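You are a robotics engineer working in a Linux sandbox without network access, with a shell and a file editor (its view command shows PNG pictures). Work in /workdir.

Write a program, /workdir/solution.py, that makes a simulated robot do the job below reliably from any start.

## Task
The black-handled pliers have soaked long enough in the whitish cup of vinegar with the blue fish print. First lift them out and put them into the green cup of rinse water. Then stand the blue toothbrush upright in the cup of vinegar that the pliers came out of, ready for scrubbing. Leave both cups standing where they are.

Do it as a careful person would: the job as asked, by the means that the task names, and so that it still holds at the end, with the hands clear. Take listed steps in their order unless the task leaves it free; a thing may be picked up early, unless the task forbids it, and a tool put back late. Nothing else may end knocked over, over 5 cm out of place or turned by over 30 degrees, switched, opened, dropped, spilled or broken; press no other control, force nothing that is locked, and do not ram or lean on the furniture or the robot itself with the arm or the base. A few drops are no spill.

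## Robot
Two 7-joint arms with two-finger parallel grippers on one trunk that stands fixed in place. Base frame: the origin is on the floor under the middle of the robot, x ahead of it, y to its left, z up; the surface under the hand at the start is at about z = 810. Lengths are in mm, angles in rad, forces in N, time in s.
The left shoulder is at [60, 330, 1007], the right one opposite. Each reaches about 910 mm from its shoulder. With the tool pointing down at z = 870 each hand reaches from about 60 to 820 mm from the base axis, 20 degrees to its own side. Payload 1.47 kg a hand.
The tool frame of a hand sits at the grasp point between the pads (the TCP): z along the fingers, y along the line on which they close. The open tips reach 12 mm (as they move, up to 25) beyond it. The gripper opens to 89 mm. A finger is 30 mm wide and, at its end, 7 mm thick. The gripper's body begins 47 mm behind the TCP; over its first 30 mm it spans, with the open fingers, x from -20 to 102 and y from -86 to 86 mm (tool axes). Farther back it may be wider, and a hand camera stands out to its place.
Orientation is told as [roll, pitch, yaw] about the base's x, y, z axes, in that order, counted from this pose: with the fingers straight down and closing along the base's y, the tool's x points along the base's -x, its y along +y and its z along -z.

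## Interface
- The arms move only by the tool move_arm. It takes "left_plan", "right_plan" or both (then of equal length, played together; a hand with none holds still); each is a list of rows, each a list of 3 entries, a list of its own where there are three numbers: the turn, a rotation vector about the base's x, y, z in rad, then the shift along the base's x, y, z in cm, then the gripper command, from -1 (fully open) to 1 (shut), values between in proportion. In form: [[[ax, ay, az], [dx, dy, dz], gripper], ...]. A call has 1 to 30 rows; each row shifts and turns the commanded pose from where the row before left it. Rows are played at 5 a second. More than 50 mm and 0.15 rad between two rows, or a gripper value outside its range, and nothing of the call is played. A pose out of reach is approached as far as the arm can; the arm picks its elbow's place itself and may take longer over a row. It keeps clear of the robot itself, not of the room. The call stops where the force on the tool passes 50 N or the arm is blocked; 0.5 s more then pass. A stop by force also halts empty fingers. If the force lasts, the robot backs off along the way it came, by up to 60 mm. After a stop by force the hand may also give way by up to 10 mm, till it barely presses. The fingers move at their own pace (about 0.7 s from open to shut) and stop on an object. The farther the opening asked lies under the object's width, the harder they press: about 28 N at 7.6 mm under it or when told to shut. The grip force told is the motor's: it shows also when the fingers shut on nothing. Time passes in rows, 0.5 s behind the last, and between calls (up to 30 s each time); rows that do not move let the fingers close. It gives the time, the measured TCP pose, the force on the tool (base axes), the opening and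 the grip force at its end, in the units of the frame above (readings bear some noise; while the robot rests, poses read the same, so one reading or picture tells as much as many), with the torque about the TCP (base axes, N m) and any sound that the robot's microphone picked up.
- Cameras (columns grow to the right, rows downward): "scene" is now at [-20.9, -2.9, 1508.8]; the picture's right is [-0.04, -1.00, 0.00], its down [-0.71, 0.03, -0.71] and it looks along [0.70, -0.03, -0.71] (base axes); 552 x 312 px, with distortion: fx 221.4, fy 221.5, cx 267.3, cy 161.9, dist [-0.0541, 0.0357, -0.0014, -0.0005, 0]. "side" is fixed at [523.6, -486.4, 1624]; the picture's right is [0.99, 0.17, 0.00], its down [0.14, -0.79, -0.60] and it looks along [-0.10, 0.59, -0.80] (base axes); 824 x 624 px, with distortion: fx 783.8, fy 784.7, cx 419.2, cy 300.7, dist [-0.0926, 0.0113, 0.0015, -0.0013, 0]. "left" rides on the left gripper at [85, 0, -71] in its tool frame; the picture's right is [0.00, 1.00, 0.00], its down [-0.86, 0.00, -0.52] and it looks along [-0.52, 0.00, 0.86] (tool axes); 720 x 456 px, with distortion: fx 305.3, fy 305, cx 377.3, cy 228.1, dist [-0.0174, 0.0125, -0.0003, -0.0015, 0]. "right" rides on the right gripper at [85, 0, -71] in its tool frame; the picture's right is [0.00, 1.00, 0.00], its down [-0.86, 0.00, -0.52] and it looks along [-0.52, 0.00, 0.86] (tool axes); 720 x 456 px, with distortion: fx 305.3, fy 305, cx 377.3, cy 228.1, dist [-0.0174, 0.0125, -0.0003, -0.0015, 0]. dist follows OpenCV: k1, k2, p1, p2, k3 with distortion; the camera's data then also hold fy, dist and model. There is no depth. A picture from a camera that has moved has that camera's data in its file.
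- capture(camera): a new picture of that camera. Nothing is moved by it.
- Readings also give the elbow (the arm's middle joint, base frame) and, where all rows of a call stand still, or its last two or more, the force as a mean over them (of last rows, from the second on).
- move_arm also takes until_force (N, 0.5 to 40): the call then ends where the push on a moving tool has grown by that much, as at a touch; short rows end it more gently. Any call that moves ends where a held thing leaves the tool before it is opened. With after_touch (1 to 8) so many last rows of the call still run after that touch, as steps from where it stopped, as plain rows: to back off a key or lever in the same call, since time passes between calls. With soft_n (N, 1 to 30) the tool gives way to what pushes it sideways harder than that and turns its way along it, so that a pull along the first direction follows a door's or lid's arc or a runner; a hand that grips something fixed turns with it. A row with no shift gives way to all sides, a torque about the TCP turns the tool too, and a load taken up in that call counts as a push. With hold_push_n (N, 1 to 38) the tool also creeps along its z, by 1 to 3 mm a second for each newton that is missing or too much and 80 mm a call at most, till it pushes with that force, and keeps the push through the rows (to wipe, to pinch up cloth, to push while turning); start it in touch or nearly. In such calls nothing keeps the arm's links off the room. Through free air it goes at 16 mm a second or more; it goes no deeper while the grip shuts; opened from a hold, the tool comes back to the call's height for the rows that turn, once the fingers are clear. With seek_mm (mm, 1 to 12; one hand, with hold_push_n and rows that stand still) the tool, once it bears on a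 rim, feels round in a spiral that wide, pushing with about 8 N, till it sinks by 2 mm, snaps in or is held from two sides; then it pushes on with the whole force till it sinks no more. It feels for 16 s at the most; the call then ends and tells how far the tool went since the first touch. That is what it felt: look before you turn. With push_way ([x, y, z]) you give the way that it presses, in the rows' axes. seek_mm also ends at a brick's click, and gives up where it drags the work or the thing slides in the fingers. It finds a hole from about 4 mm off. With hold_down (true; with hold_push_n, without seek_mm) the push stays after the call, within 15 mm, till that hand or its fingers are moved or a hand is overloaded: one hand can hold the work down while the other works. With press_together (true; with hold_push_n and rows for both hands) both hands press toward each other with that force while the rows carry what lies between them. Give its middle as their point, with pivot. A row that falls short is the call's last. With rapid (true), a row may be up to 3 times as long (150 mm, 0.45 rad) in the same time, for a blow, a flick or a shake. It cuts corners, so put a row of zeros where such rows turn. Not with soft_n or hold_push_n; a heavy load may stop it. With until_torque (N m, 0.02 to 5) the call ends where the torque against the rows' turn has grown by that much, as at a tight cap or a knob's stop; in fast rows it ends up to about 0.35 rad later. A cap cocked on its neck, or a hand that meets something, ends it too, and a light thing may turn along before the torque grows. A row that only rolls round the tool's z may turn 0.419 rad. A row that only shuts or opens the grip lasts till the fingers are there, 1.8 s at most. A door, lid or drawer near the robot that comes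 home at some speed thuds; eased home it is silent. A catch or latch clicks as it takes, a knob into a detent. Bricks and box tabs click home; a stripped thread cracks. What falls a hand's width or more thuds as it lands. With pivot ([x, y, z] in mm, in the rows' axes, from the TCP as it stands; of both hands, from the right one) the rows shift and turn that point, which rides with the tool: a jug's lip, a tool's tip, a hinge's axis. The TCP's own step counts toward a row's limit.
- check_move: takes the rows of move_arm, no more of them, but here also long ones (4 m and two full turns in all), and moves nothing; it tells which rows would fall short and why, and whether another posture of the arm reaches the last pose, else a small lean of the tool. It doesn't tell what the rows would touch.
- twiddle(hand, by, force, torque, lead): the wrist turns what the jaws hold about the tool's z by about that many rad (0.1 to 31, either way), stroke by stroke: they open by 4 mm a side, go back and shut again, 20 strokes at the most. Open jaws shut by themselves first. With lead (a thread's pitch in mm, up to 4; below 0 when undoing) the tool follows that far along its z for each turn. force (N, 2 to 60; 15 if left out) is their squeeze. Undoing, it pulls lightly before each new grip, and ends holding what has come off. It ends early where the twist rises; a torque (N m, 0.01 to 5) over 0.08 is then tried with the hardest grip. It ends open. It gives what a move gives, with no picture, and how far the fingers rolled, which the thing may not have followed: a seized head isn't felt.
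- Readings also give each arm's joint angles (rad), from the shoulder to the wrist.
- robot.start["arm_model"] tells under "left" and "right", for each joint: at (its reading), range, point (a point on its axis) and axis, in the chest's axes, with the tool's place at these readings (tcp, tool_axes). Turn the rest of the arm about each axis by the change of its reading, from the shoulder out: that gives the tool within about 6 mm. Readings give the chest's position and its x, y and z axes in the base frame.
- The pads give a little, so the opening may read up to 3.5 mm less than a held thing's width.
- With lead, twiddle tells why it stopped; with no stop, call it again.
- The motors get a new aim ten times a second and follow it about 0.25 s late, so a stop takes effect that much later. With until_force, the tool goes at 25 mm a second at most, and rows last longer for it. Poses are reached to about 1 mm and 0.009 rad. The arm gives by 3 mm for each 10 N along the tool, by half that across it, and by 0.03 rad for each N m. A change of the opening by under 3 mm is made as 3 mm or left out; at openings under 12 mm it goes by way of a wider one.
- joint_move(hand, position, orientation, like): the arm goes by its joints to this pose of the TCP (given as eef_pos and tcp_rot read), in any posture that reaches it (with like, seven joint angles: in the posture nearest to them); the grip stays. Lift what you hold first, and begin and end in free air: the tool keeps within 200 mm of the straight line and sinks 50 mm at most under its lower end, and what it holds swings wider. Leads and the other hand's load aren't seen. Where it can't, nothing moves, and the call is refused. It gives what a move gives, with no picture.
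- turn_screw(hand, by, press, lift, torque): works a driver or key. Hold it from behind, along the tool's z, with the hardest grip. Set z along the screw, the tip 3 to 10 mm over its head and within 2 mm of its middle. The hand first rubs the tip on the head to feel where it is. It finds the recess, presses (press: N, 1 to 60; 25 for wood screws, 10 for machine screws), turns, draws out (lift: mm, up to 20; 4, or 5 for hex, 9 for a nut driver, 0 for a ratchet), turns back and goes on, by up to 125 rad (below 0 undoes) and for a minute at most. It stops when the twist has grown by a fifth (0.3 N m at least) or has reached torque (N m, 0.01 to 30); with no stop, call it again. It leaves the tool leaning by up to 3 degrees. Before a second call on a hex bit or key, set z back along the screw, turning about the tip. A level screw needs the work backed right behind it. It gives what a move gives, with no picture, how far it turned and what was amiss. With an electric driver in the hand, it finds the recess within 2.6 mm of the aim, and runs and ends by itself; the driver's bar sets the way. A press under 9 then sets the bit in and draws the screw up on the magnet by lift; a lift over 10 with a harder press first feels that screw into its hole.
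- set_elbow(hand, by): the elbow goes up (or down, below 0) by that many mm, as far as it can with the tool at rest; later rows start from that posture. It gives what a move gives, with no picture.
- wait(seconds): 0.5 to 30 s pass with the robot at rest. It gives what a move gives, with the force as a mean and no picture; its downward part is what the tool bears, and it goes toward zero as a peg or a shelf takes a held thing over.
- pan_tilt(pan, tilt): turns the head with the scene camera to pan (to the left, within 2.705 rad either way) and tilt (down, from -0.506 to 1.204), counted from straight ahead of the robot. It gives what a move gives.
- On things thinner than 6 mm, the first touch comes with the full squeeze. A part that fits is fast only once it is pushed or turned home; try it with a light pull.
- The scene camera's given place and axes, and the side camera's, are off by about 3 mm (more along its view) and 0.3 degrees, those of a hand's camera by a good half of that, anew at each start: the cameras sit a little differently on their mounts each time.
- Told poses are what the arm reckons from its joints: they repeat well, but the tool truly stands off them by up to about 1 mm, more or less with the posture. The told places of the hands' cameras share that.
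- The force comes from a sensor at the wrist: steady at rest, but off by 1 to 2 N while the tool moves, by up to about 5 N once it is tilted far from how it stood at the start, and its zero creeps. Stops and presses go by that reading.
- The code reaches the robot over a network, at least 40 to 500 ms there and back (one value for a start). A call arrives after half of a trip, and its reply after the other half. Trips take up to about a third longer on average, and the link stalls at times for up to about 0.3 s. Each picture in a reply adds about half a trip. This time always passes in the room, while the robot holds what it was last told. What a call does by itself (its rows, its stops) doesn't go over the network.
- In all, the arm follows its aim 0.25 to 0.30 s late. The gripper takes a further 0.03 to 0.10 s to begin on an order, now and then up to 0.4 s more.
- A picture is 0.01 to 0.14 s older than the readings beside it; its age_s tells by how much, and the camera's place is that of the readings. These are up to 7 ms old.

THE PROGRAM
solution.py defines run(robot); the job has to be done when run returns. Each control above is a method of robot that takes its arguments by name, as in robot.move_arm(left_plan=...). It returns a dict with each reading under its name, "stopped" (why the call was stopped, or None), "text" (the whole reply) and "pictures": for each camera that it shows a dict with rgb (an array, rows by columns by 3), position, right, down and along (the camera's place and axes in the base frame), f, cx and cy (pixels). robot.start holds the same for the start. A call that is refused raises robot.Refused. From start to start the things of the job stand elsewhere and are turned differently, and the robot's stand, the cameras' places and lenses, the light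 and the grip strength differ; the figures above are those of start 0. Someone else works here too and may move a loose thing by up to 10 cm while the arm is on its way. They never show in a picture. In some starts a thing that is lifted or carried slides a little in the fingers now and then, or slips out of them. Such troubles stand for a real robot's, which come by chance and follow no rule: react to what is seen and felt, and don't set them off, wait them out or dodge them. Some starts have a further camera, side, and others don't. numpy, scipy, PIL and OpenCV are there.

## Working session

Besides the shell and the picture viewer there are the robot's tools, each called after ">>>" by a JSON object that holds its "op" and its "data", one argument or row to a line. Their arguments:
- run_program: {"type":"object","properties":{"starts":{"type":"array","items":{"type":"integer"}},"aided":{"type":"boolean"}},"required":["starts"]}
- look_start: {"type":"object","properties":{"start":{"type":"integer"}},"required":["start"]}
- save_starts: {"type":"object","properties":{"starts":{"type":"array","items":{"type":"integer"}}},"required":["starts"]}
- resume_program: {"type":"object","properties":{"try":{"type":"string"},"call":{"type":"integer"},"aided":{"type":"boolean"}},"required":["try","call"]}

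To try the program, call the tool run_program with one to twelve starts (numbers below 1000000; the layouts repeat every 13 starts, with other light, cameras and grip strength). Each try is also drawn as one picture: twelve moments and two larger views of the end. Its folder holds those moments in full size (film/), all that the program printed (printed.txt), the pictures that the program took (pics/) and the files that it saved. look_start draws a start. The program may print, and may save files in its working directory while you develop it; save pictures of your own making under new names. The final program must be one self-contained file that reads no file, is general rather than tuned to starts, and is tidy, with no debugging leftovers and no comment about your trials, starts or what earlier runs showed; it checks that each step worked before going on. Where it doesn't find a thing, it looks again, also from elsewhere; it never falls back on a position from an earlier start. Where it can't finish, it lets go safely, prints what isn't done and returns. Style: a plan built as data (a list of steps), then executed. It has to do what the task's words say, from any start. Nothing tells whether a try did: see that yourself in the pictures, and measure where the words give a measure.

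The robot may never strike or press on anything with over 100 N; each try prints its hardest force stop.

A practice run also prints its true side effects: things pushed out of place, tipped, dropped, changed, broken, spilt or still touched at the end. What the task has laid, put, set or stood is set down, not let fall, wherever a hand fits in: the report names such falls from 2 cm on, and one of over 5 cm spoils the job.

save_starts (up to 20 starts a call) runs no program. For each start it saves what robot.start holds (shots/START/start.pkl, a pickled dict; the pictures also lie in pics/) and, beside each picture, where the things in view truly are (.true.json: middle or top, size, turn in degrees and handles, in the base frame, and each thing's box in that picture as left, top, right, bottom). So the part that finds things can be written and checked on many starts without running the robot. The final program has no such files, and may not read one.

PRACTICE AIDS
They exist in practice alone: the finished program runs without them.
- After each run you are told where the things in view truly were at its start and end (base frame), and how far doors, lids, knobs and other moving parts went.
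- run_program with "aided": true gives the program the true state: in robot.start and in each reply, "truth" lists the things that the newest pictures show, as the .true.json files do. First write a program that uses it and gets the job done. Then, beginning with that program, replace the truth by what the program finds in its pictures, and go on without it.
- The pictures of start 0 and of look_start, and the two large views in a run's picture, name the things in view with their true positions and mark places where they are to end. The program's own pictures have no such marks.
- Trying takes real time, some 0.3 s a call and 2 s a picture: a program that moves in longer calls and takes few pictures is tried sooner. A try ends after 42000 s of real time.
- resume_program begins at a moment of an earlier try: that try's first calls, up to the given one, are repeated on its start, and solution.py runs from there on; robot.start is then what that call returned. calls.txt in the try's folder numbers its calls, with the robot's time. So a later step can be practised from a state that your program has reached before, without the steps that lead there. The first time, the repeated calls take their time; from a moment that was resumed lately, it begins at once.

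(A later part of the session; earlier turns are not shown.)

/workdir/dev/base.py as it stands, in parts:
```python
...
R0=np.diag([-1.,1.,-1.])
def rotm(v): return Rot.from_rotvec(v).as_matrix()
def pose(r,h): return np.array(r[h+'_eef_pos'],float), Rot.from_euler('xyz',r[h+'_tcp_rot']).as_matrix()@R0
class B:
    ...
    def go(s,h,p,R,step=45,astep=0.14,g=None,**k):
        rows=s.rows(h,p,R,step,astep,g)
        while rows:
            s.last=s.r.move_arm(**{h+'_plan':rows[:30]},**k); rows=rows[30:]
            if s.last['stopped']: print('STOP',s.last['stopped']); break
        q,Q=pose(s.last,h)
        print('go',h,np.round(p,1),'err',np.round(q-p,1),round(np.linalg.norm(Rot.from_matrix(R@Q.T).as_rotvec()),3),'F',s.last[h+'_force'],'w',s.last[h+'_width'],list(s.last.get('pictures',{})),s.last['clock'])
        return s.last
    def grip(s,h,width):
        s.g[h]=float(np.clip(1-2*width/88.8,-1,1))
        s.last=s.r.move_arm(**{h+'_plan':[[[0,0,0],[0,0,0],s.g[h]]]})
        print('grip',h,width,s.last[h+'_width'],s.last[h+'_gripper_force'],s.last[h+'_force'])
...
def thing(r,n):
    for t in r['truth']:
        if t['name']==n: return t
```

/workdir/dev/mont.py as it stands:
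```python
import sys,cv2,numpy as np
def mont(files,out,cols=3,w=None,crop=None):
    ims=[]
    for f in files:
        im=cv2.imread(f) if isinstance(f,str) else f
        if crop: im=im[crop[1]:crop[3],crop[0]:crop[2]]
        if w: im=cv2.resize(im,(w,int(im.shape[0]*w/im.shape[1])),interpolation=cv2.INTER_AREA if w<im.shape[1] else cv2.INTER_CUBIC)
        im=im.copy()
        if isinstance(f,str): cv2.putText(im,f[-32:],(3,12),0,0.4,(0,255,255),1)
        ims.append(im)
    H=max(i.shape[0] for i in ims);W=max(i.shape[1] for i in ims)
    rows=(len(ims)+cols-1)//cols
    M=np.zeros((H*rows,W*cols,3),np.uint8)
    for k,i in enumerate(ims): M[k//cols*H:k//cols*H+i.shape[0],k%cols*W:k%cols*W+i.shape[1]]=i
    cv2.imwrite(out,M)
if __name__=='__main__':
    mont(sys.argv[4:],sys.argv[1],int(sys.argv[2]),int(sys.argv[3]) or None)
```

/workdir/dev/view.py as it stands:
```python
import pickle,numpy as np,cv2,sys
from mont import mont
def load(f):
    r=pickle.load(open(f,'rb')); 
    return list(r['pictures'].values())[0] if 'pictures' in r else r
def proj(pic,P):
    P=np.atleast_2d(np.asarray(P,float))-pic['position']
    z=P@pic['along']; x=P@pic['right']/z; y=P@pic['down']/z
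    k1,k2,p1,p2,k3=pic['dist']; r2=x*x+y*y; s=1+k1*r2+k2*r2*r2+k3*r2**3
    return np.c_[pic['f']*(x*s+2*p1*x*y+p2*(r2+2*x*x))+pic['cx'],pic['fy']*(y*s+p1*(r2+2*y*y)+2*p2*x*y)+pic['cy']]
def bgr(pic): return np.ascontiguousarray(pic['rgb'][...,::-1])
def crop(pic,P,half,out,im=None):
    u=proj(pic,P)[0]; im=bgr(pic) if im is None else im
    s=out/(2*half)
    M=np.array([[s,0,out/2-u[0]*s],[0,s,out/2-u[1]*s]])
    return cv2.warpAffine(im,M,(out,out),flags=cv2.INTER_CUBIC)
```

View /workdir/dev/m1.png

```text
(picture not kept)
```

View /workdir/dev/m2.png

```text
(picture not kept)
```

```bash
cd /workdir; cat dev/base.py > solution.py; cat >> solution.py <<'E'
def T(yaw,tilt): return rotm([0,0,yaw])@rotm([0,-tilt,0])@R0
def run(robot):
    b=B(robot)
    b.go('right',[450,-250,1250],T(0,0))
    b.go('left',[450,200,1100],T(0,0))
    b.go('right',[450,-150,1270],T(-np.pi/2,0))
    b.go('right',[450,-150,1270],T(-np.pi,0))
    b.go('right',[450,-150,1270],T(-1.5*np.pi,0))
    b.go('right',[450,-100,1200],T(-1.5*np.pi,1.0))
    def s(n):
        r=robot.capture(camera='right'); r['state']=b.last; pickle.dump(r,open(n+'.pkl','wb'))
    s('h0')
    b.grip('left',0); s('h1')
    b.go('left',[450,200,1100],T(np.pi/2,0)); s('h2')
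    for w in (0,6,15,30,45,60,75,88.8):
        b.grip('left',w); s('w%d'%w)
        r=robot.capture(camera='left'); r['state']=b.last; pickle.dump(r,open('l%d.pkl'%w,'wb'))
E
cd dev; cat > carve.py <<'E'
from view import *
pics=[load(f'../runs/002_start0/{n}.pkl') for n in 'a0 a1 b0 b1 b2 b3'.split()]
g=np.stack(np.meshgrid(np.arange(560,670,.7),np.arange(110,210,.7),np.arange(850,980,1.),indexing='ij'),-1).reshape(-1,3)
ok=np.ones(len(g),bool)
for p in pics:
    im=cv2.GaussianBlur(p['rgb'],(0,0),.8).max(2)
    i=np.nonzero(ok)[0]; u=np.round(proj(p,g[i])).astype(int)
    ok[i]=im[u[:,1].clip(0,455),u[:,0].clip(0,719)]<95
P=g[ok]-[611,160,0]
a=np.radians(25); f=np.array([np.cos(a),np.sin(a),0]); l=np.array([-np.sin(a),np.cos(a),0])
for z in range(870,972,5):
    Q=P[abs(P[:,2]-z)<.6]; s=''
    for sg in(-1,1):
        q=Q[(Q@l)*sg>0]
        if len(q): s+=' | f %.1f (%.1f) l %.1f (%.1f)'%((q@f).mean(),np.ptp(q@f),(q@l).mean(),np.ptp(q@l))
    print(z,s)
print(P[:,2].max())
# rim
from scipy.ndimage import map_coordinates
from scipy.optimize import minimize
th=np.linspace(0,2*np.pi,180,endpoint=False)
def sc(x,ps):
    t=0
    for p in ps:
        u=proj(p,np.c_[x[0]+x[3]*np.cos(th),x[1]+x[3]*np.sin(th),np.full(180,x[2])])
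        t+=map_coordinates(cv2.GaussianBlur(p['rgb'],(0,0),1.).astype(float).mean(2),u.T[::-1],order=1).mean()
    return -t
r=minimize(sc,[611,160,943,44.5],args=(pics,),method='Powell');print(r.x)
for p in pics: print(minimize(lambda y:sc([*y,r.x[3]],[p]),r.x[:3],method='Nelder-Mead',options=dict(initial_simplex=r.x[:3]+np.r_[np.zeros((1,3)),np.eye(3)])).x.round(1))
E
python3 carve.py
```

```text
870 
875 
880  | f 13.2 (6.1) l -15.7 (5.5)
885  | f 12.2 (9.0) l -15.5 (10.4) | f 13.9 (9.0) l 18.8 (3.9)
890  | f 11.5 (11.5) l -15.9 (13.5) | f 13.5 (12.1) l 18.5 (8.3)
895  | f 11.6 (12.3) l -17.2 (16.3) | f 13.5 (13.6) l 18.4 (12.1)
900  | f 11.7 (17.8) l -19.5 (15.4) | f 14.3 (15.1) l 20.0 (12.2)
905  | f 11.9 (19.2) l -21.6 (15.5) | f 15.7 (15.1) l 21.9 (11.3)
910  | f 12.4 (20.5) l -23.9 (16.8) | f 17.3 (14.5) l 23.6 (10.3)
915  | f 13.2 (21.7) l -26.4 (16.7) | f 18.8 (14.8) l 24.7 (9.3)
920  | f 14.7 (20.0) l -28.8 (13.5) | f 20.4 (13.3) l 25.7 (8.5)
925  | f 17.5 (20.3) l -30.9 (11.6) | f 21.9 (13.0) l 26.1 (8.1)
930  | f 20.6 (18.3) l -31.7 (8.4) | f 23.4 (13.1) l 26.3 (7.8)
935  | f 23.5 (14.7) l -32.0 (8.1) | f 25.1 (12.4) l 26.0 (7.5)
940  | f 25.6 (14.0) l -31.2 (7.9) | f 26.5 (12.5) l 25.6 (7.5)
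945  | f 27.7 (13.4) l -30.3 (8.1) | f 28.5 (11.8) l 24.8 (7.8)
950  | f 29.3 (13.1) l -29.4 (7.9) | f 30.2 (13.1) l 24.1 (7.8)
955  | f 31.2 (13.4) l -28.3 (8.5) | f 32.0 (12.8) l 23.2 (7.5)
960  | f 31.5 (10.0) l -27.8 (8.1) | f 32.1 (8.7) l 22.6 (6.9)
965  | f 30.4 (4.6) l -26.5 (4.1) | f 31.5 (2.5) l 22.8 (1.9)
970 
966.0
[611.04571279 157.60721187 941.12587154  45.92312313]
[610.7 157.3 940.7]
[611.1 157.3 941.1]
[612.2 157.7 941.2]
[613.1 158.8 941. ]
[613.2 160.4 941.5]
[609.6 157.7 941.4]
```

>>> {"op": "run_program", "data": {
  "starts": [0]
}}

```text
start 0: the program ran to its end; ended at 30 s after 35 calls; force stops 0; side effects: none; picture: runs/003_start0/film.png
truly, at the start (base frame, mm): long-nose pliers middle [622.0, 154.0, 889.0], turned -155.0 degrees; rinse cup middle [567.0, -144.0, 877.0], turned 76.0 degrees; blue toothbrush middle [448.0, -2.0, 818.0], turned 13.0 degrees; pliers handle middle [613.0, 178.0, 893.0], turned to -0.0 degrees (shut 0.0, open 42.0); fish print cup middle [611.0, 160.0, 877.0], turned -90.0 degrees
truly, at the end (base frame, mm): long-nose pliers middle [622.0, 154.0, 889.0], turned -155.0 degrees; rinse cup middle [567.0, -144.0, 877.0], turned 76.0 degrees; blue toothbrush middle [448.0, -2.0, 818.0], turned 13.0 degrees; pliers handle middle [613.0, 178.0, 893.0], turned to -0.0 degrees (shut 0.0, open 42.0); fish print cup middle [611.0, 160.0, 877.0], turned -90.0 degrees
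truly, parts that move: pliers handle turns from 0 (shut) to 42 (open) degrees: -0 at the start, -0 to -0 on the way, -0 at the end
go right [ 450 -250 1250] err [-0.2  0.2  0.6] 0.003 F [-0.1, -0.1, 0.1] w 88.8 [] 1.5
go left [ 450  200 1100] err [ 0.3 -0.3 -0.1] 0.003 F [0.6, 0.0, 0.1] w 88.8 [] 2.7
go right [ 450 -150 1270] err [-0.7  0.1 -0.8] 0.003 F [0.1, -0.2, 0.2] w 88.8 [] 5.7
go right [ 450 -150 1270] err [ 0.6 -0.6  0.9] 0.005 F [-0.1, -0.1, 0.2] w 88.8 [] 8.8
go right [ 450 -150 1270] err [-0.3  0.  -0.4] 0.004 F [-0.1, 0.0, 0.0] w 88.8 [] 11.8
go right [ 450 -100 1200] err [-0.3 -0.8 -0.7] 0.007 F [-0.9, 0.1, 0.1] w 88.8 [] 14.2
grip left 0 0.0 22.5 [-0.1, -0.1, -0.2]
go left [ 450  200 1100] err [ 0.4 -0.3  0.1] 0.004 F [0.1, -0.2, 0.0] w 0.0 [] 19.2
grip left 0 0.0 22.4 [0.1, -0.1, -0.1]
grip left 6 5.9 0.1 [-0.1, 0.2, 0.1]
grip left 15 14.8 0.0 [0.1, 0.2, -0.3]
grip left 30 30.0 0.1 [0.1, -0.1, -0.2]
grip left 45 44.8 0.1 [0.0, -0.2, -0.1]
grip left 60 59.9 0.1 [0.1, 0.0, 0.0]
grip left 75 74.8 0.0 [0.3, -0.1, -0.1]
grip left 88.8 88.8 0.1 [0.3, 0.0, -0.3]
```

```bash
cd /workdir/dev; cat > hand.py <<'E'
from view import *
from base import pose
def ortho(n,ax,off=0,ext=(-150,150,-290,40),s=2):
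    r=pickle.load(open(f'../runs/003_start0/{n}.pkl','rb')); pic=r['pictures']['right']; p,R=pose(r['state'],'left')
    a,z=np.meshgrid(np.arange(ext[0],ext[1],1/s),np.arange(ext[2],ext[3],1/s))
    P=np.zeros((a.size,3))+off; P[:,ax]=a.ravel(); P[:,2]=z.ravel()
    u=proj(pic,P@R.T+p).reshape(*a.shape,2).astype(np.float32)
    im=cv2.remap(bgr(pic),u[...,0],u[...,1],cv2.INTER_CUBIC)
    for v in range(-300,300,50):
        x=int((v-ext[0])*s); y=int((v-ext[2])*s)
        cv2.line(im,(x,0),(x,5000),(0,200,255),1); cv2.line(im,(0,y),(5000,y),(0,200,255),1)
        cv2.putText(im,str(v),(x+2,12),0,.4,(0,0,255)); cv2.putText(im,str(v),(2,y-2),0,.4,(0,0,255))
    print(n,(pic['position']-p)@R)
    return im
mont([ortho('h1',0),ortho('w88',1),ortho('w30',1)],'m1.png',3)
ims=[]
for w in (0,6,30,45): ims.append(bgr(load(f'../runs/003_start0/l{w}.pkl'))[200:,160:600])
mont(ims,'m2.png',4)
E
python3 hand.py
```

```text
h1 [   0.8 -406.9  -67.4]
w88 [ 4.06366254e+02 -3.40069599e-01 -6.77141923e+01]
w30 [ 4.06366254e+02 -3.40069599e-01 -6.77141923e+01]
```

View /workdir/dev/m1.png

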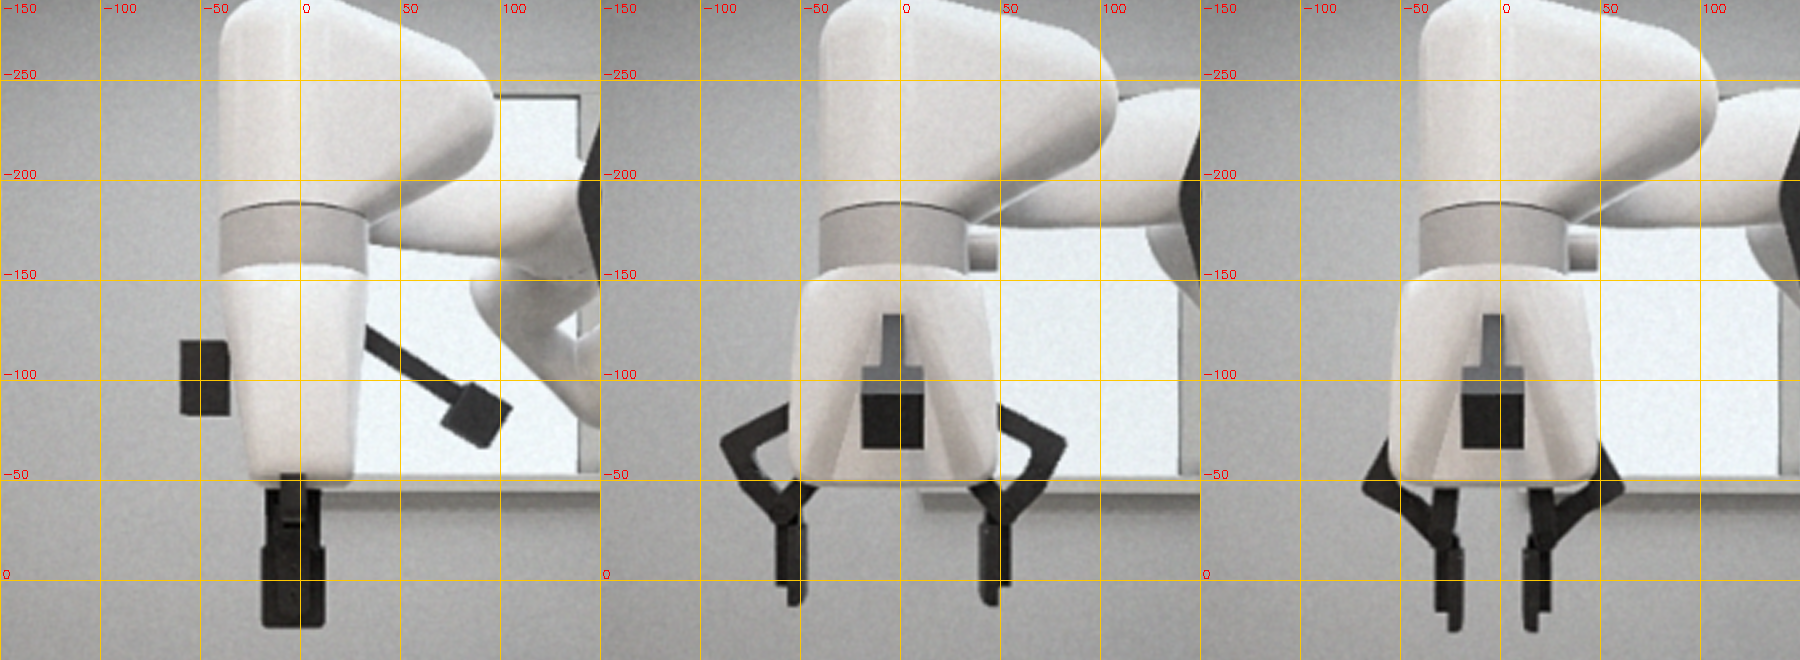

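View /workdir/dev/m2.png

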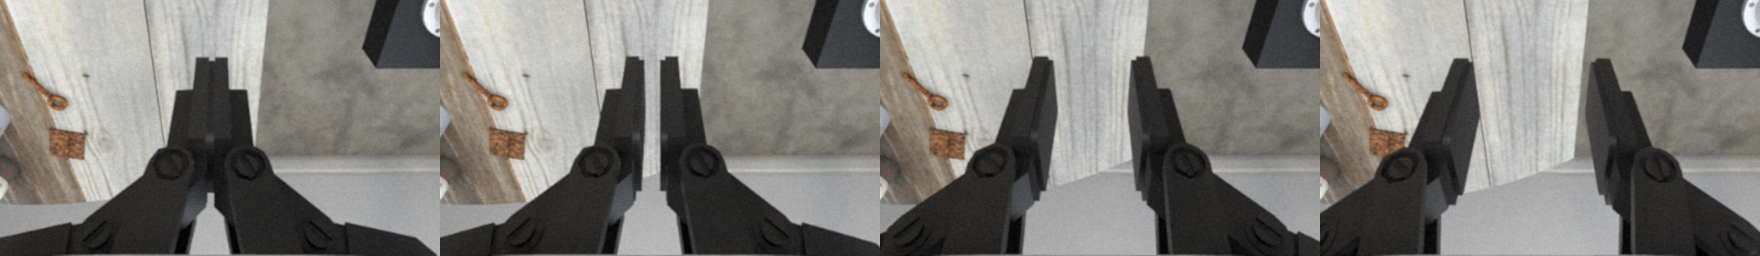

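```bash
cd /workdir; cat > dev/exp1.py <<'E'
def T(yaw,tilt): return rotm([0,0,yaw])@rotm([0,-tilt,0])@R0
def tipz(w): return np.sqrt(55**2-(w/2-8.9)**2)-30
D=np.radians
def run(robot):
    b=B(robot); h='left'
    st={'yaw':0,'tilt':0}
    def go(p,yaw,tilt,step=40,pt=np.zeros(3),**k):
        p0,R=pose(b.last,h); q0=p0+R@pt; y0,t0=st['yaw'],st['tilt']
        n=int(max(1,np.ceil(np.linalg.norm(p-q0)/step),np.ceil(np.hypot(yaw-y0,tilt-t0)/0.13)))
        rows=[]
        for i in range(1,n+1):
            Rn=T(y0+(yaw-y0)*i/n,t0+(tilt-t0)*i/n); pn=q0+(p-q0)*i/n-Rn@pt
            rows.append([list(Rot.from_matrix(Rn@R.T).as_rotvec()),list((pn-p0)/10),b.g[h]]); p0,R=pn,Rn
        while rows:
            b.last=robot.move_arm(left_plan=rows[:30],**k); rows=rows[30:]
            if b.last['stopped']: print('STOP',b.last['stopped']); break
        st.update(yaw=yaw,tilt=tilt)
        q,Q=pose(b.last,h)
        print('go err',np.round(q-p0,1),round(np.linalg.norm(Rot.from_matrix(R@Q.T).as_rotvec()),3),'F',b.last[h+'_force'],b.last[h+'_moment'],'w',b.last[h+'_width'],b.last[h+'_joint angles'])
    def snap(n,name):
        r=robot.capture(camera=h); r['state']=b.last; pickle.dump(r,open(n+'.pkl','wb'))
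        r2=robot.capture(camera='side'); pickle.dump(r2,open(n+'_s.pkl','wb'))
        t=thing(r,name) or thing(r2,name); print(n,t and {k:t[k] for k in ('centre','yaw','tilt','foot_top_z')})
    P='long-nose pliers'; Bn='blue toothbrush'
    c=np.array(thing(robot.start,P)['centre'])+[-11,6,0]; c[2]=0
    g=np.array(thing(robot.start,'rinse cup')['centre']); g[2]=0
    tb=thing(robot.start,Bn)
    b.go('right',[250,-450,1200],R0)
    f=np.array([np.cos(D(25)),np.sin(D(25)),0]); Z=np.array([0,0,1.])
    pt=np.array([-15,0,tipz(58)])
    y=D(205)
    go(c-100*f+1080*Z,y,D(-30),pt=pt); snap('p0',P)
    go(c+27*f+1000*Z,y,D(-30),pt=pt); snap('p1',P)
    go(c+27*f+947*Z,y,D(-30),pt=pt,step=10); snap('p2',P)
    b.grip(h,0); snap('p3',P)
    go(c+15*f+980*Z,y,D(-38),pt=pt,step=10); snap('p4',P)
    go(c+1110*Z,y,D(-50),pt=pt,step=20); snap('p5',P)
    y=np.arctan2(g[1]-330,g[0]-60)+np.pi; f=-np.array([np.cos(y),np.sin(y),0])
    go(g+1110*Z,y,D(-50),pt=pt,step=30); snap('p6',P)
    go(g+970*Z,y,D(-50),pt=pt,step=20); snap('p7',P)
    go(g+945*Z,y,D(-50),pt=pt,step=1.5,until_force=3); snap('p8',P); print(b.last['text'][:200],pose(b.last,h)[0]+pose(b.last,h)[1]@pt)
    q=pose(b.last,h)[0]+pose(b.last,h)[1]@pt
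    go(q+22*f+0.5*Z,y,D(-41),pt=pt,step=5); snap('p9',P)
    b.grip(h,80); snap('p10',P)
    go(q+22*f+100*Z,y,D(-30),pt=pt,step=20); snap('p11',P)
    a=D(40); yb=D(tb['yaw']); yb=(yb+D(30))%(2*np.pi)-D(30); u=np.array([np.cos(yb),np.sin(yb),0])
    n=np.array(tb['centre'])+52*u; n[2]=0
    pt=np.array([-15,0,25.])
    b.grip(h,30)
    go(n+1050*Z,yb,-a,pt=pt); snap('t0',Bn)
    go(n+880*Z,yb,-a,pt=pt); snap('t1',Bn)
    go(n+822*Z,yb,-a,pt=pt,step=15); snap('t2',Bn)
    go(n+805*Z,yb,-a,pt=pt,step=1,until_force=3); q=pose(b.last,h)[0]+pose(b.last,h)[1]@pt; print(q)
    go(q+1*Z,yb,-a,pt=pt,step=15); 
    b.grip(h,0); snap('t3',Bn)
    go(n+900*Z,yb,-a,pt=pt,step=15); snap('t4',Bn)
    go(n+1120*Z,yb,-a,pt=pt,step=30); snap('t5',Bn)
    y=0.0; f=np.array([np.cos(y),np.sin(y),0])
    go(c-80*f+1120*Z,y,np.pi/2-a,pt=pt,step=30); snap('t6',Bn)
    go(c+1120*Z,y,np.pi/2-a,pt=pt,step=30); snap('t7',Bn)
    go(c+1020*Z,y,np.pi/2-a,pt=pt,step=20); snap('t8',Bn)
    go(c+964*Z,y,np.pi/2-a,pt=pt,step=10); snap('t9',Bn)
    b.grip(h,40); snap('t10',Bn)
    go(c-60*f+1080*Z,y,np.pi/2-a,pt=pt,step=20); snap('t11',Bn)
E
cat dev/base.py dev/exp1.py > solution.py
```

```text
(no output)
```

>>> {"op": "run_program", "data": {
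  "starts": [0],
  "aided": true
}}

```text
start 0: the program crashed; ended at 42 s after 42 calls; force stops 0; side effects: none; picture: runs/004_start0/film.png
truly, at the start (base frame, mm): long-nose pliers middle [622.0, 154.0, 889.0], turned -155.0 degrees; rinse cup middle [567.0, -144.0, 877.0], turned 76.0 degrees; blue toothbrush middle [448.0, -2.0, 818.0], turned 13.0 degrees; pliers handle middle [613.0, 178.0, 893.0], turned to -0.0 degrees (shut 0.0, open 42.0); fish print cup middle [611.0, 160.0, 877.0], turned -90.0 degrees
truly, at the end (base frame, mm): long-nose pliers middle [574.0, -165.0, 893.0], turned 138.0 degrees; rinse cup middle [567.0, -144.0, 877.0], turned 76.0 degrees; blue toothbrush middle [448.0, -2.0, 818.0], turned 13.0 degrees; soak cup top [611.0, 160.0, 814.0], turned -90.0 degrees; pliers handle middle [593.0, -147.0, 898.0], turned to 0.0 degrees (shut 0.0, open 42.0); fish print cup middle [611.0, 160.0, 877.0], turned -90.0 degrees; coach bolt middle [685.0, -300.0, 822.0], turned -96.0 degrees
truly, parts that move: pliers handle turns from 0 (shut) to 42 (open) degrees: -0 at the start, -0 to -0 on the way, 0 at the end
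4, 'foot_top_z': [969.0, 1131.0]}
go err [-0.8  0.1 -0.4] 0.006 F [-0.5, -0.5, -1.0] [0.07, -0.01, 0.09] w 61.6 [0.86, 0.328, -0.082, 1.979, 0.232, -0.042, -0.188]
p7 {'centre': [564.0, -156.0, 908.0], 'yaw': -46.0, 'tilt': 94, 'foot_top_z': [827.0, 989.0]}
STOP stopped in row 14 (left hand): the force on the tool changed by as much as was asked; the commanded pose now lies on the row's line, as far along as the tool got
go err [ 0.2 -0.8 10. ] 0.008 F [-0.1, -0.1, 0.4] [0.01, -0.02, 0.02] w 61.6 [0.801, 0.354, -0.017, 1.979, 0.244, -0.063, -0.216]
p8 {'centre': [564.0, -157.0, 894.0], 'yaw': -52.0, 'tilt': 93, 'foot_top_z': [813.0, 975.0]}
clock: 30.9
left_eef_pos: [562.4, -140.3, 980.1]
left_tcp_rot: [0.009, 0.869, 2.393]
left_force: [-0.1, -0.1, 0.4]
left_moment: [0.01, -0.02, 0.02]
left_width: 61.6
left_gripper_force: 27.2
left_joint [ 567.03400714 -144.86522687  954.96161571]
go err [-0.9  0.8 -0.5] 0.006 F [-0.1, 0.1, -0.4] [-0.05, 0.03, -0.02] w 61.6 [0.911, 0.435, -0.168, 1.754, 0.18, 0.25, -0.127]
p9 {'centre': [573.0, -164.0, 893.0], 'yaw': 136.0, 'tilt': 85, 'foot_top_z': [813.0, 974.0]}
grip left 80 80.1 0.0 [-0.2, 0.2, -0.1]
p10 {'centre': [574.0, -165.0, 893.0], 'yaw': 138.0, 'tilt': 84, 'foot_top_z': [812.0, 974.0]}
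go err [-0.1 -1.  -0.6] 0.003 F [0.1, -0.1, -0.2] [0.01, 0.01, 0.01] w 80.1 [0.892, 0.476, -0.192, 1.288, 0.124, 0.862, -0.061]
p11 {'centre': [574.0, -165.0, 893.0], 'yaw': 138.0, 'tilt': 84, 'foot_top_z': [812.0, 974.0]}
grip left 30 30.5 0.1 [-0.1, 0.2, -0.2]
go err [  6.5 -14.1  -0.7] 0.18 F [0.5, -0.2, -0.6] [-0.02, 0.11, -0.02] w 30.5 [0.33, 0.948, 0.272, 0.398, 0.4, 2.196, -2.025]
t0 {'centre': [448.0, -2.0, 818.0], 'yaw': 13.0, 'tilt': 0, 'foot_top_z': [810.0, 827.0]}
Traceback (most recent call last):
  File "solution.py", line 81, in run
    go(n+880*Z,yb,-a,pt=pt); snap('t1',Bn)
    ~~^^^^^^^^^^^^^^^^^^^^^
  File "solution.py", line 45, in go
    b.last=robot.move_arm(left_plan=rows[:30],**k); rows=rows[30:]
           ~~~~~~~~~~~~~~^^^^^^^^^^^^^^^^^^^^^^^^^
Refused: row 1 steps farther than a row can; nothing moved
```

```bash
cd /workdir; head -22 runs/004_start0/printed.txt | cut -c1-170; cd dev; python3 -c "
from view import *
d='../runs/004_start0/'
ims=[cv2.resize(bgr(load(d+n+'.pkl'))[:,130:630],None,fx=.8,fy=.8) for n in 'p0 p1 p2 p3 p5 p6 p7 p11'.split()]
ims+=[crop(load(d+n+'_s.pkl'),P,130,365) for n,P in (('p3',[620,160,980]),('p5',[620,160,1080]),('p8',[567,-144,950]),('p11',[567,-144,950]))]
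mont(ims,'m1.png',4)
"
```

```text
go right [ 250 -450 1200] err [0.1 0.6 0.9] 0.0 F [-0.1, -0.1, 0.1] w 88.8 [] 3.0
go err [-0.6  0.6 -0.1] 0.004 F [0.0, 0.0, 0.1] [0.0, 0.0, 0.0] w 88.8 [0.949, -0.141, -0.316, 1.918, -0.548, 1.143, 1.244]
p0 {'centre': [622.0, 154.0, 889.0], 'yaw': -155.0, 'tilt': 70, 'foot_top_z': [811.0, 967.0]}
go err [ 0.5 -0.9  0.4] 0.004 F [0.0, -0.1, -0.2] [0.03, -0.01, 0.01] w 88.8 [0.785, 0.166, -0.436, 1.838, -0.421, 0.82, 1.042]
p1 {'centre': [622.0, 154.0, 889.0], 'yaw': -155.0, 'tilt': 70, 'foot_top_z': [811.0, 967.0]}
go err [-0.5 -0.1 -0.2] 0.006 F [0.0, 0.1, -0.2] [-0.01, -0.02, 0.0] w 88.8 [0.771, 0.216, -0.436, 1.927, -0.442, 0.695, 1.093]
p2 {'centre': [622.0, 154.0, 889.0], 'yaw': -155.0, 'tilt': 70, 'foot_top_z': [811.0, 967.0]}
grip left 0 61.9 27.8 [0.0, -1.2, 1.3]
p3 {'centre': [622.0, 154.0, 889.0], 'yaw': -155.0, 'tilt': 70, 'foot_top_z': [811.0, 967.0]}
go err [ 0.3  0.7 -1.6] 0.007 F [0.3, 0.0, -1.7] [0.02, -0.01, 0.01] w 61.6 [0.85, 0.11, -0.461, 2.004, -0.703, 0.691, 1.307]
p4 {'centre': [623.0, 155.0, 918.0], 'yaw': -155.0, 'tilt': 82, 'foot_top_z': [837.0, 998.0]}
go err [-0.2 -0.6  0.3] 0.004 F [0.5, -0.3, -1.7] [0.04, 0.01, 0.06] w 61.6 [0.904, -0.07, -0.374, 1.909, -0.923, 0.944, 1.395]
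p5 {'centre': [621.0, 153.0, 1049.0], 'yaw': 24.0, 'tilt': 94, 'foot_top_z': [969.0, 1130.0]}
go err [0.8 0.5 1.7] 0.005 F [0.2, -0.1, -0.9] [0.03, 0.05, -0.01] w 61.6 [0.99, 0.178, -0.253, 1.765, 0.101, 0.33, -0.068]
p6 {'centre': [565.0, -156.0, 1050.0], 'yaw': -46.0, 'tilt': 94, 'foot_top_z': [969.0, 1131.0]}
go err [-0.8  0.1 -0.4] 0.006 F [-0.5, -0.5, -1.0] [0.07, -0.01, 0.09] w 61.6 [0.86, 0.328, -0.082, 1.979, 0.232, -0.042, -0.188]
p7 {'centre': [564.0, -156.0, 908.0], 'yaw': -46.0, 'tilt': 94, 'foot_top_z': [827.0, 989.0]}
STOP stopped in row 14 (left hand): the force on the tool changed by as much as was asked; the commanded pose now lies on the row's line, as far along as the tool got
go err [ 0.2 -0.8 10. ] 0.008 F [-0.1, -0.1, 0.4] [0.01, -0.02, 0.02] w 61.6 [0.801, 0.354, -0.017, 1.979, 0.244, -0.063, -0.216]
p8 {'centre': [564.0, -157.0, 894.0], 'yaw': -52.0, 'tilt': 93, 'foot_top_z': [813.0, 975.0]}
clock: 30.9
left_eef_pos: [562.4, -140.3, 980.1]
```

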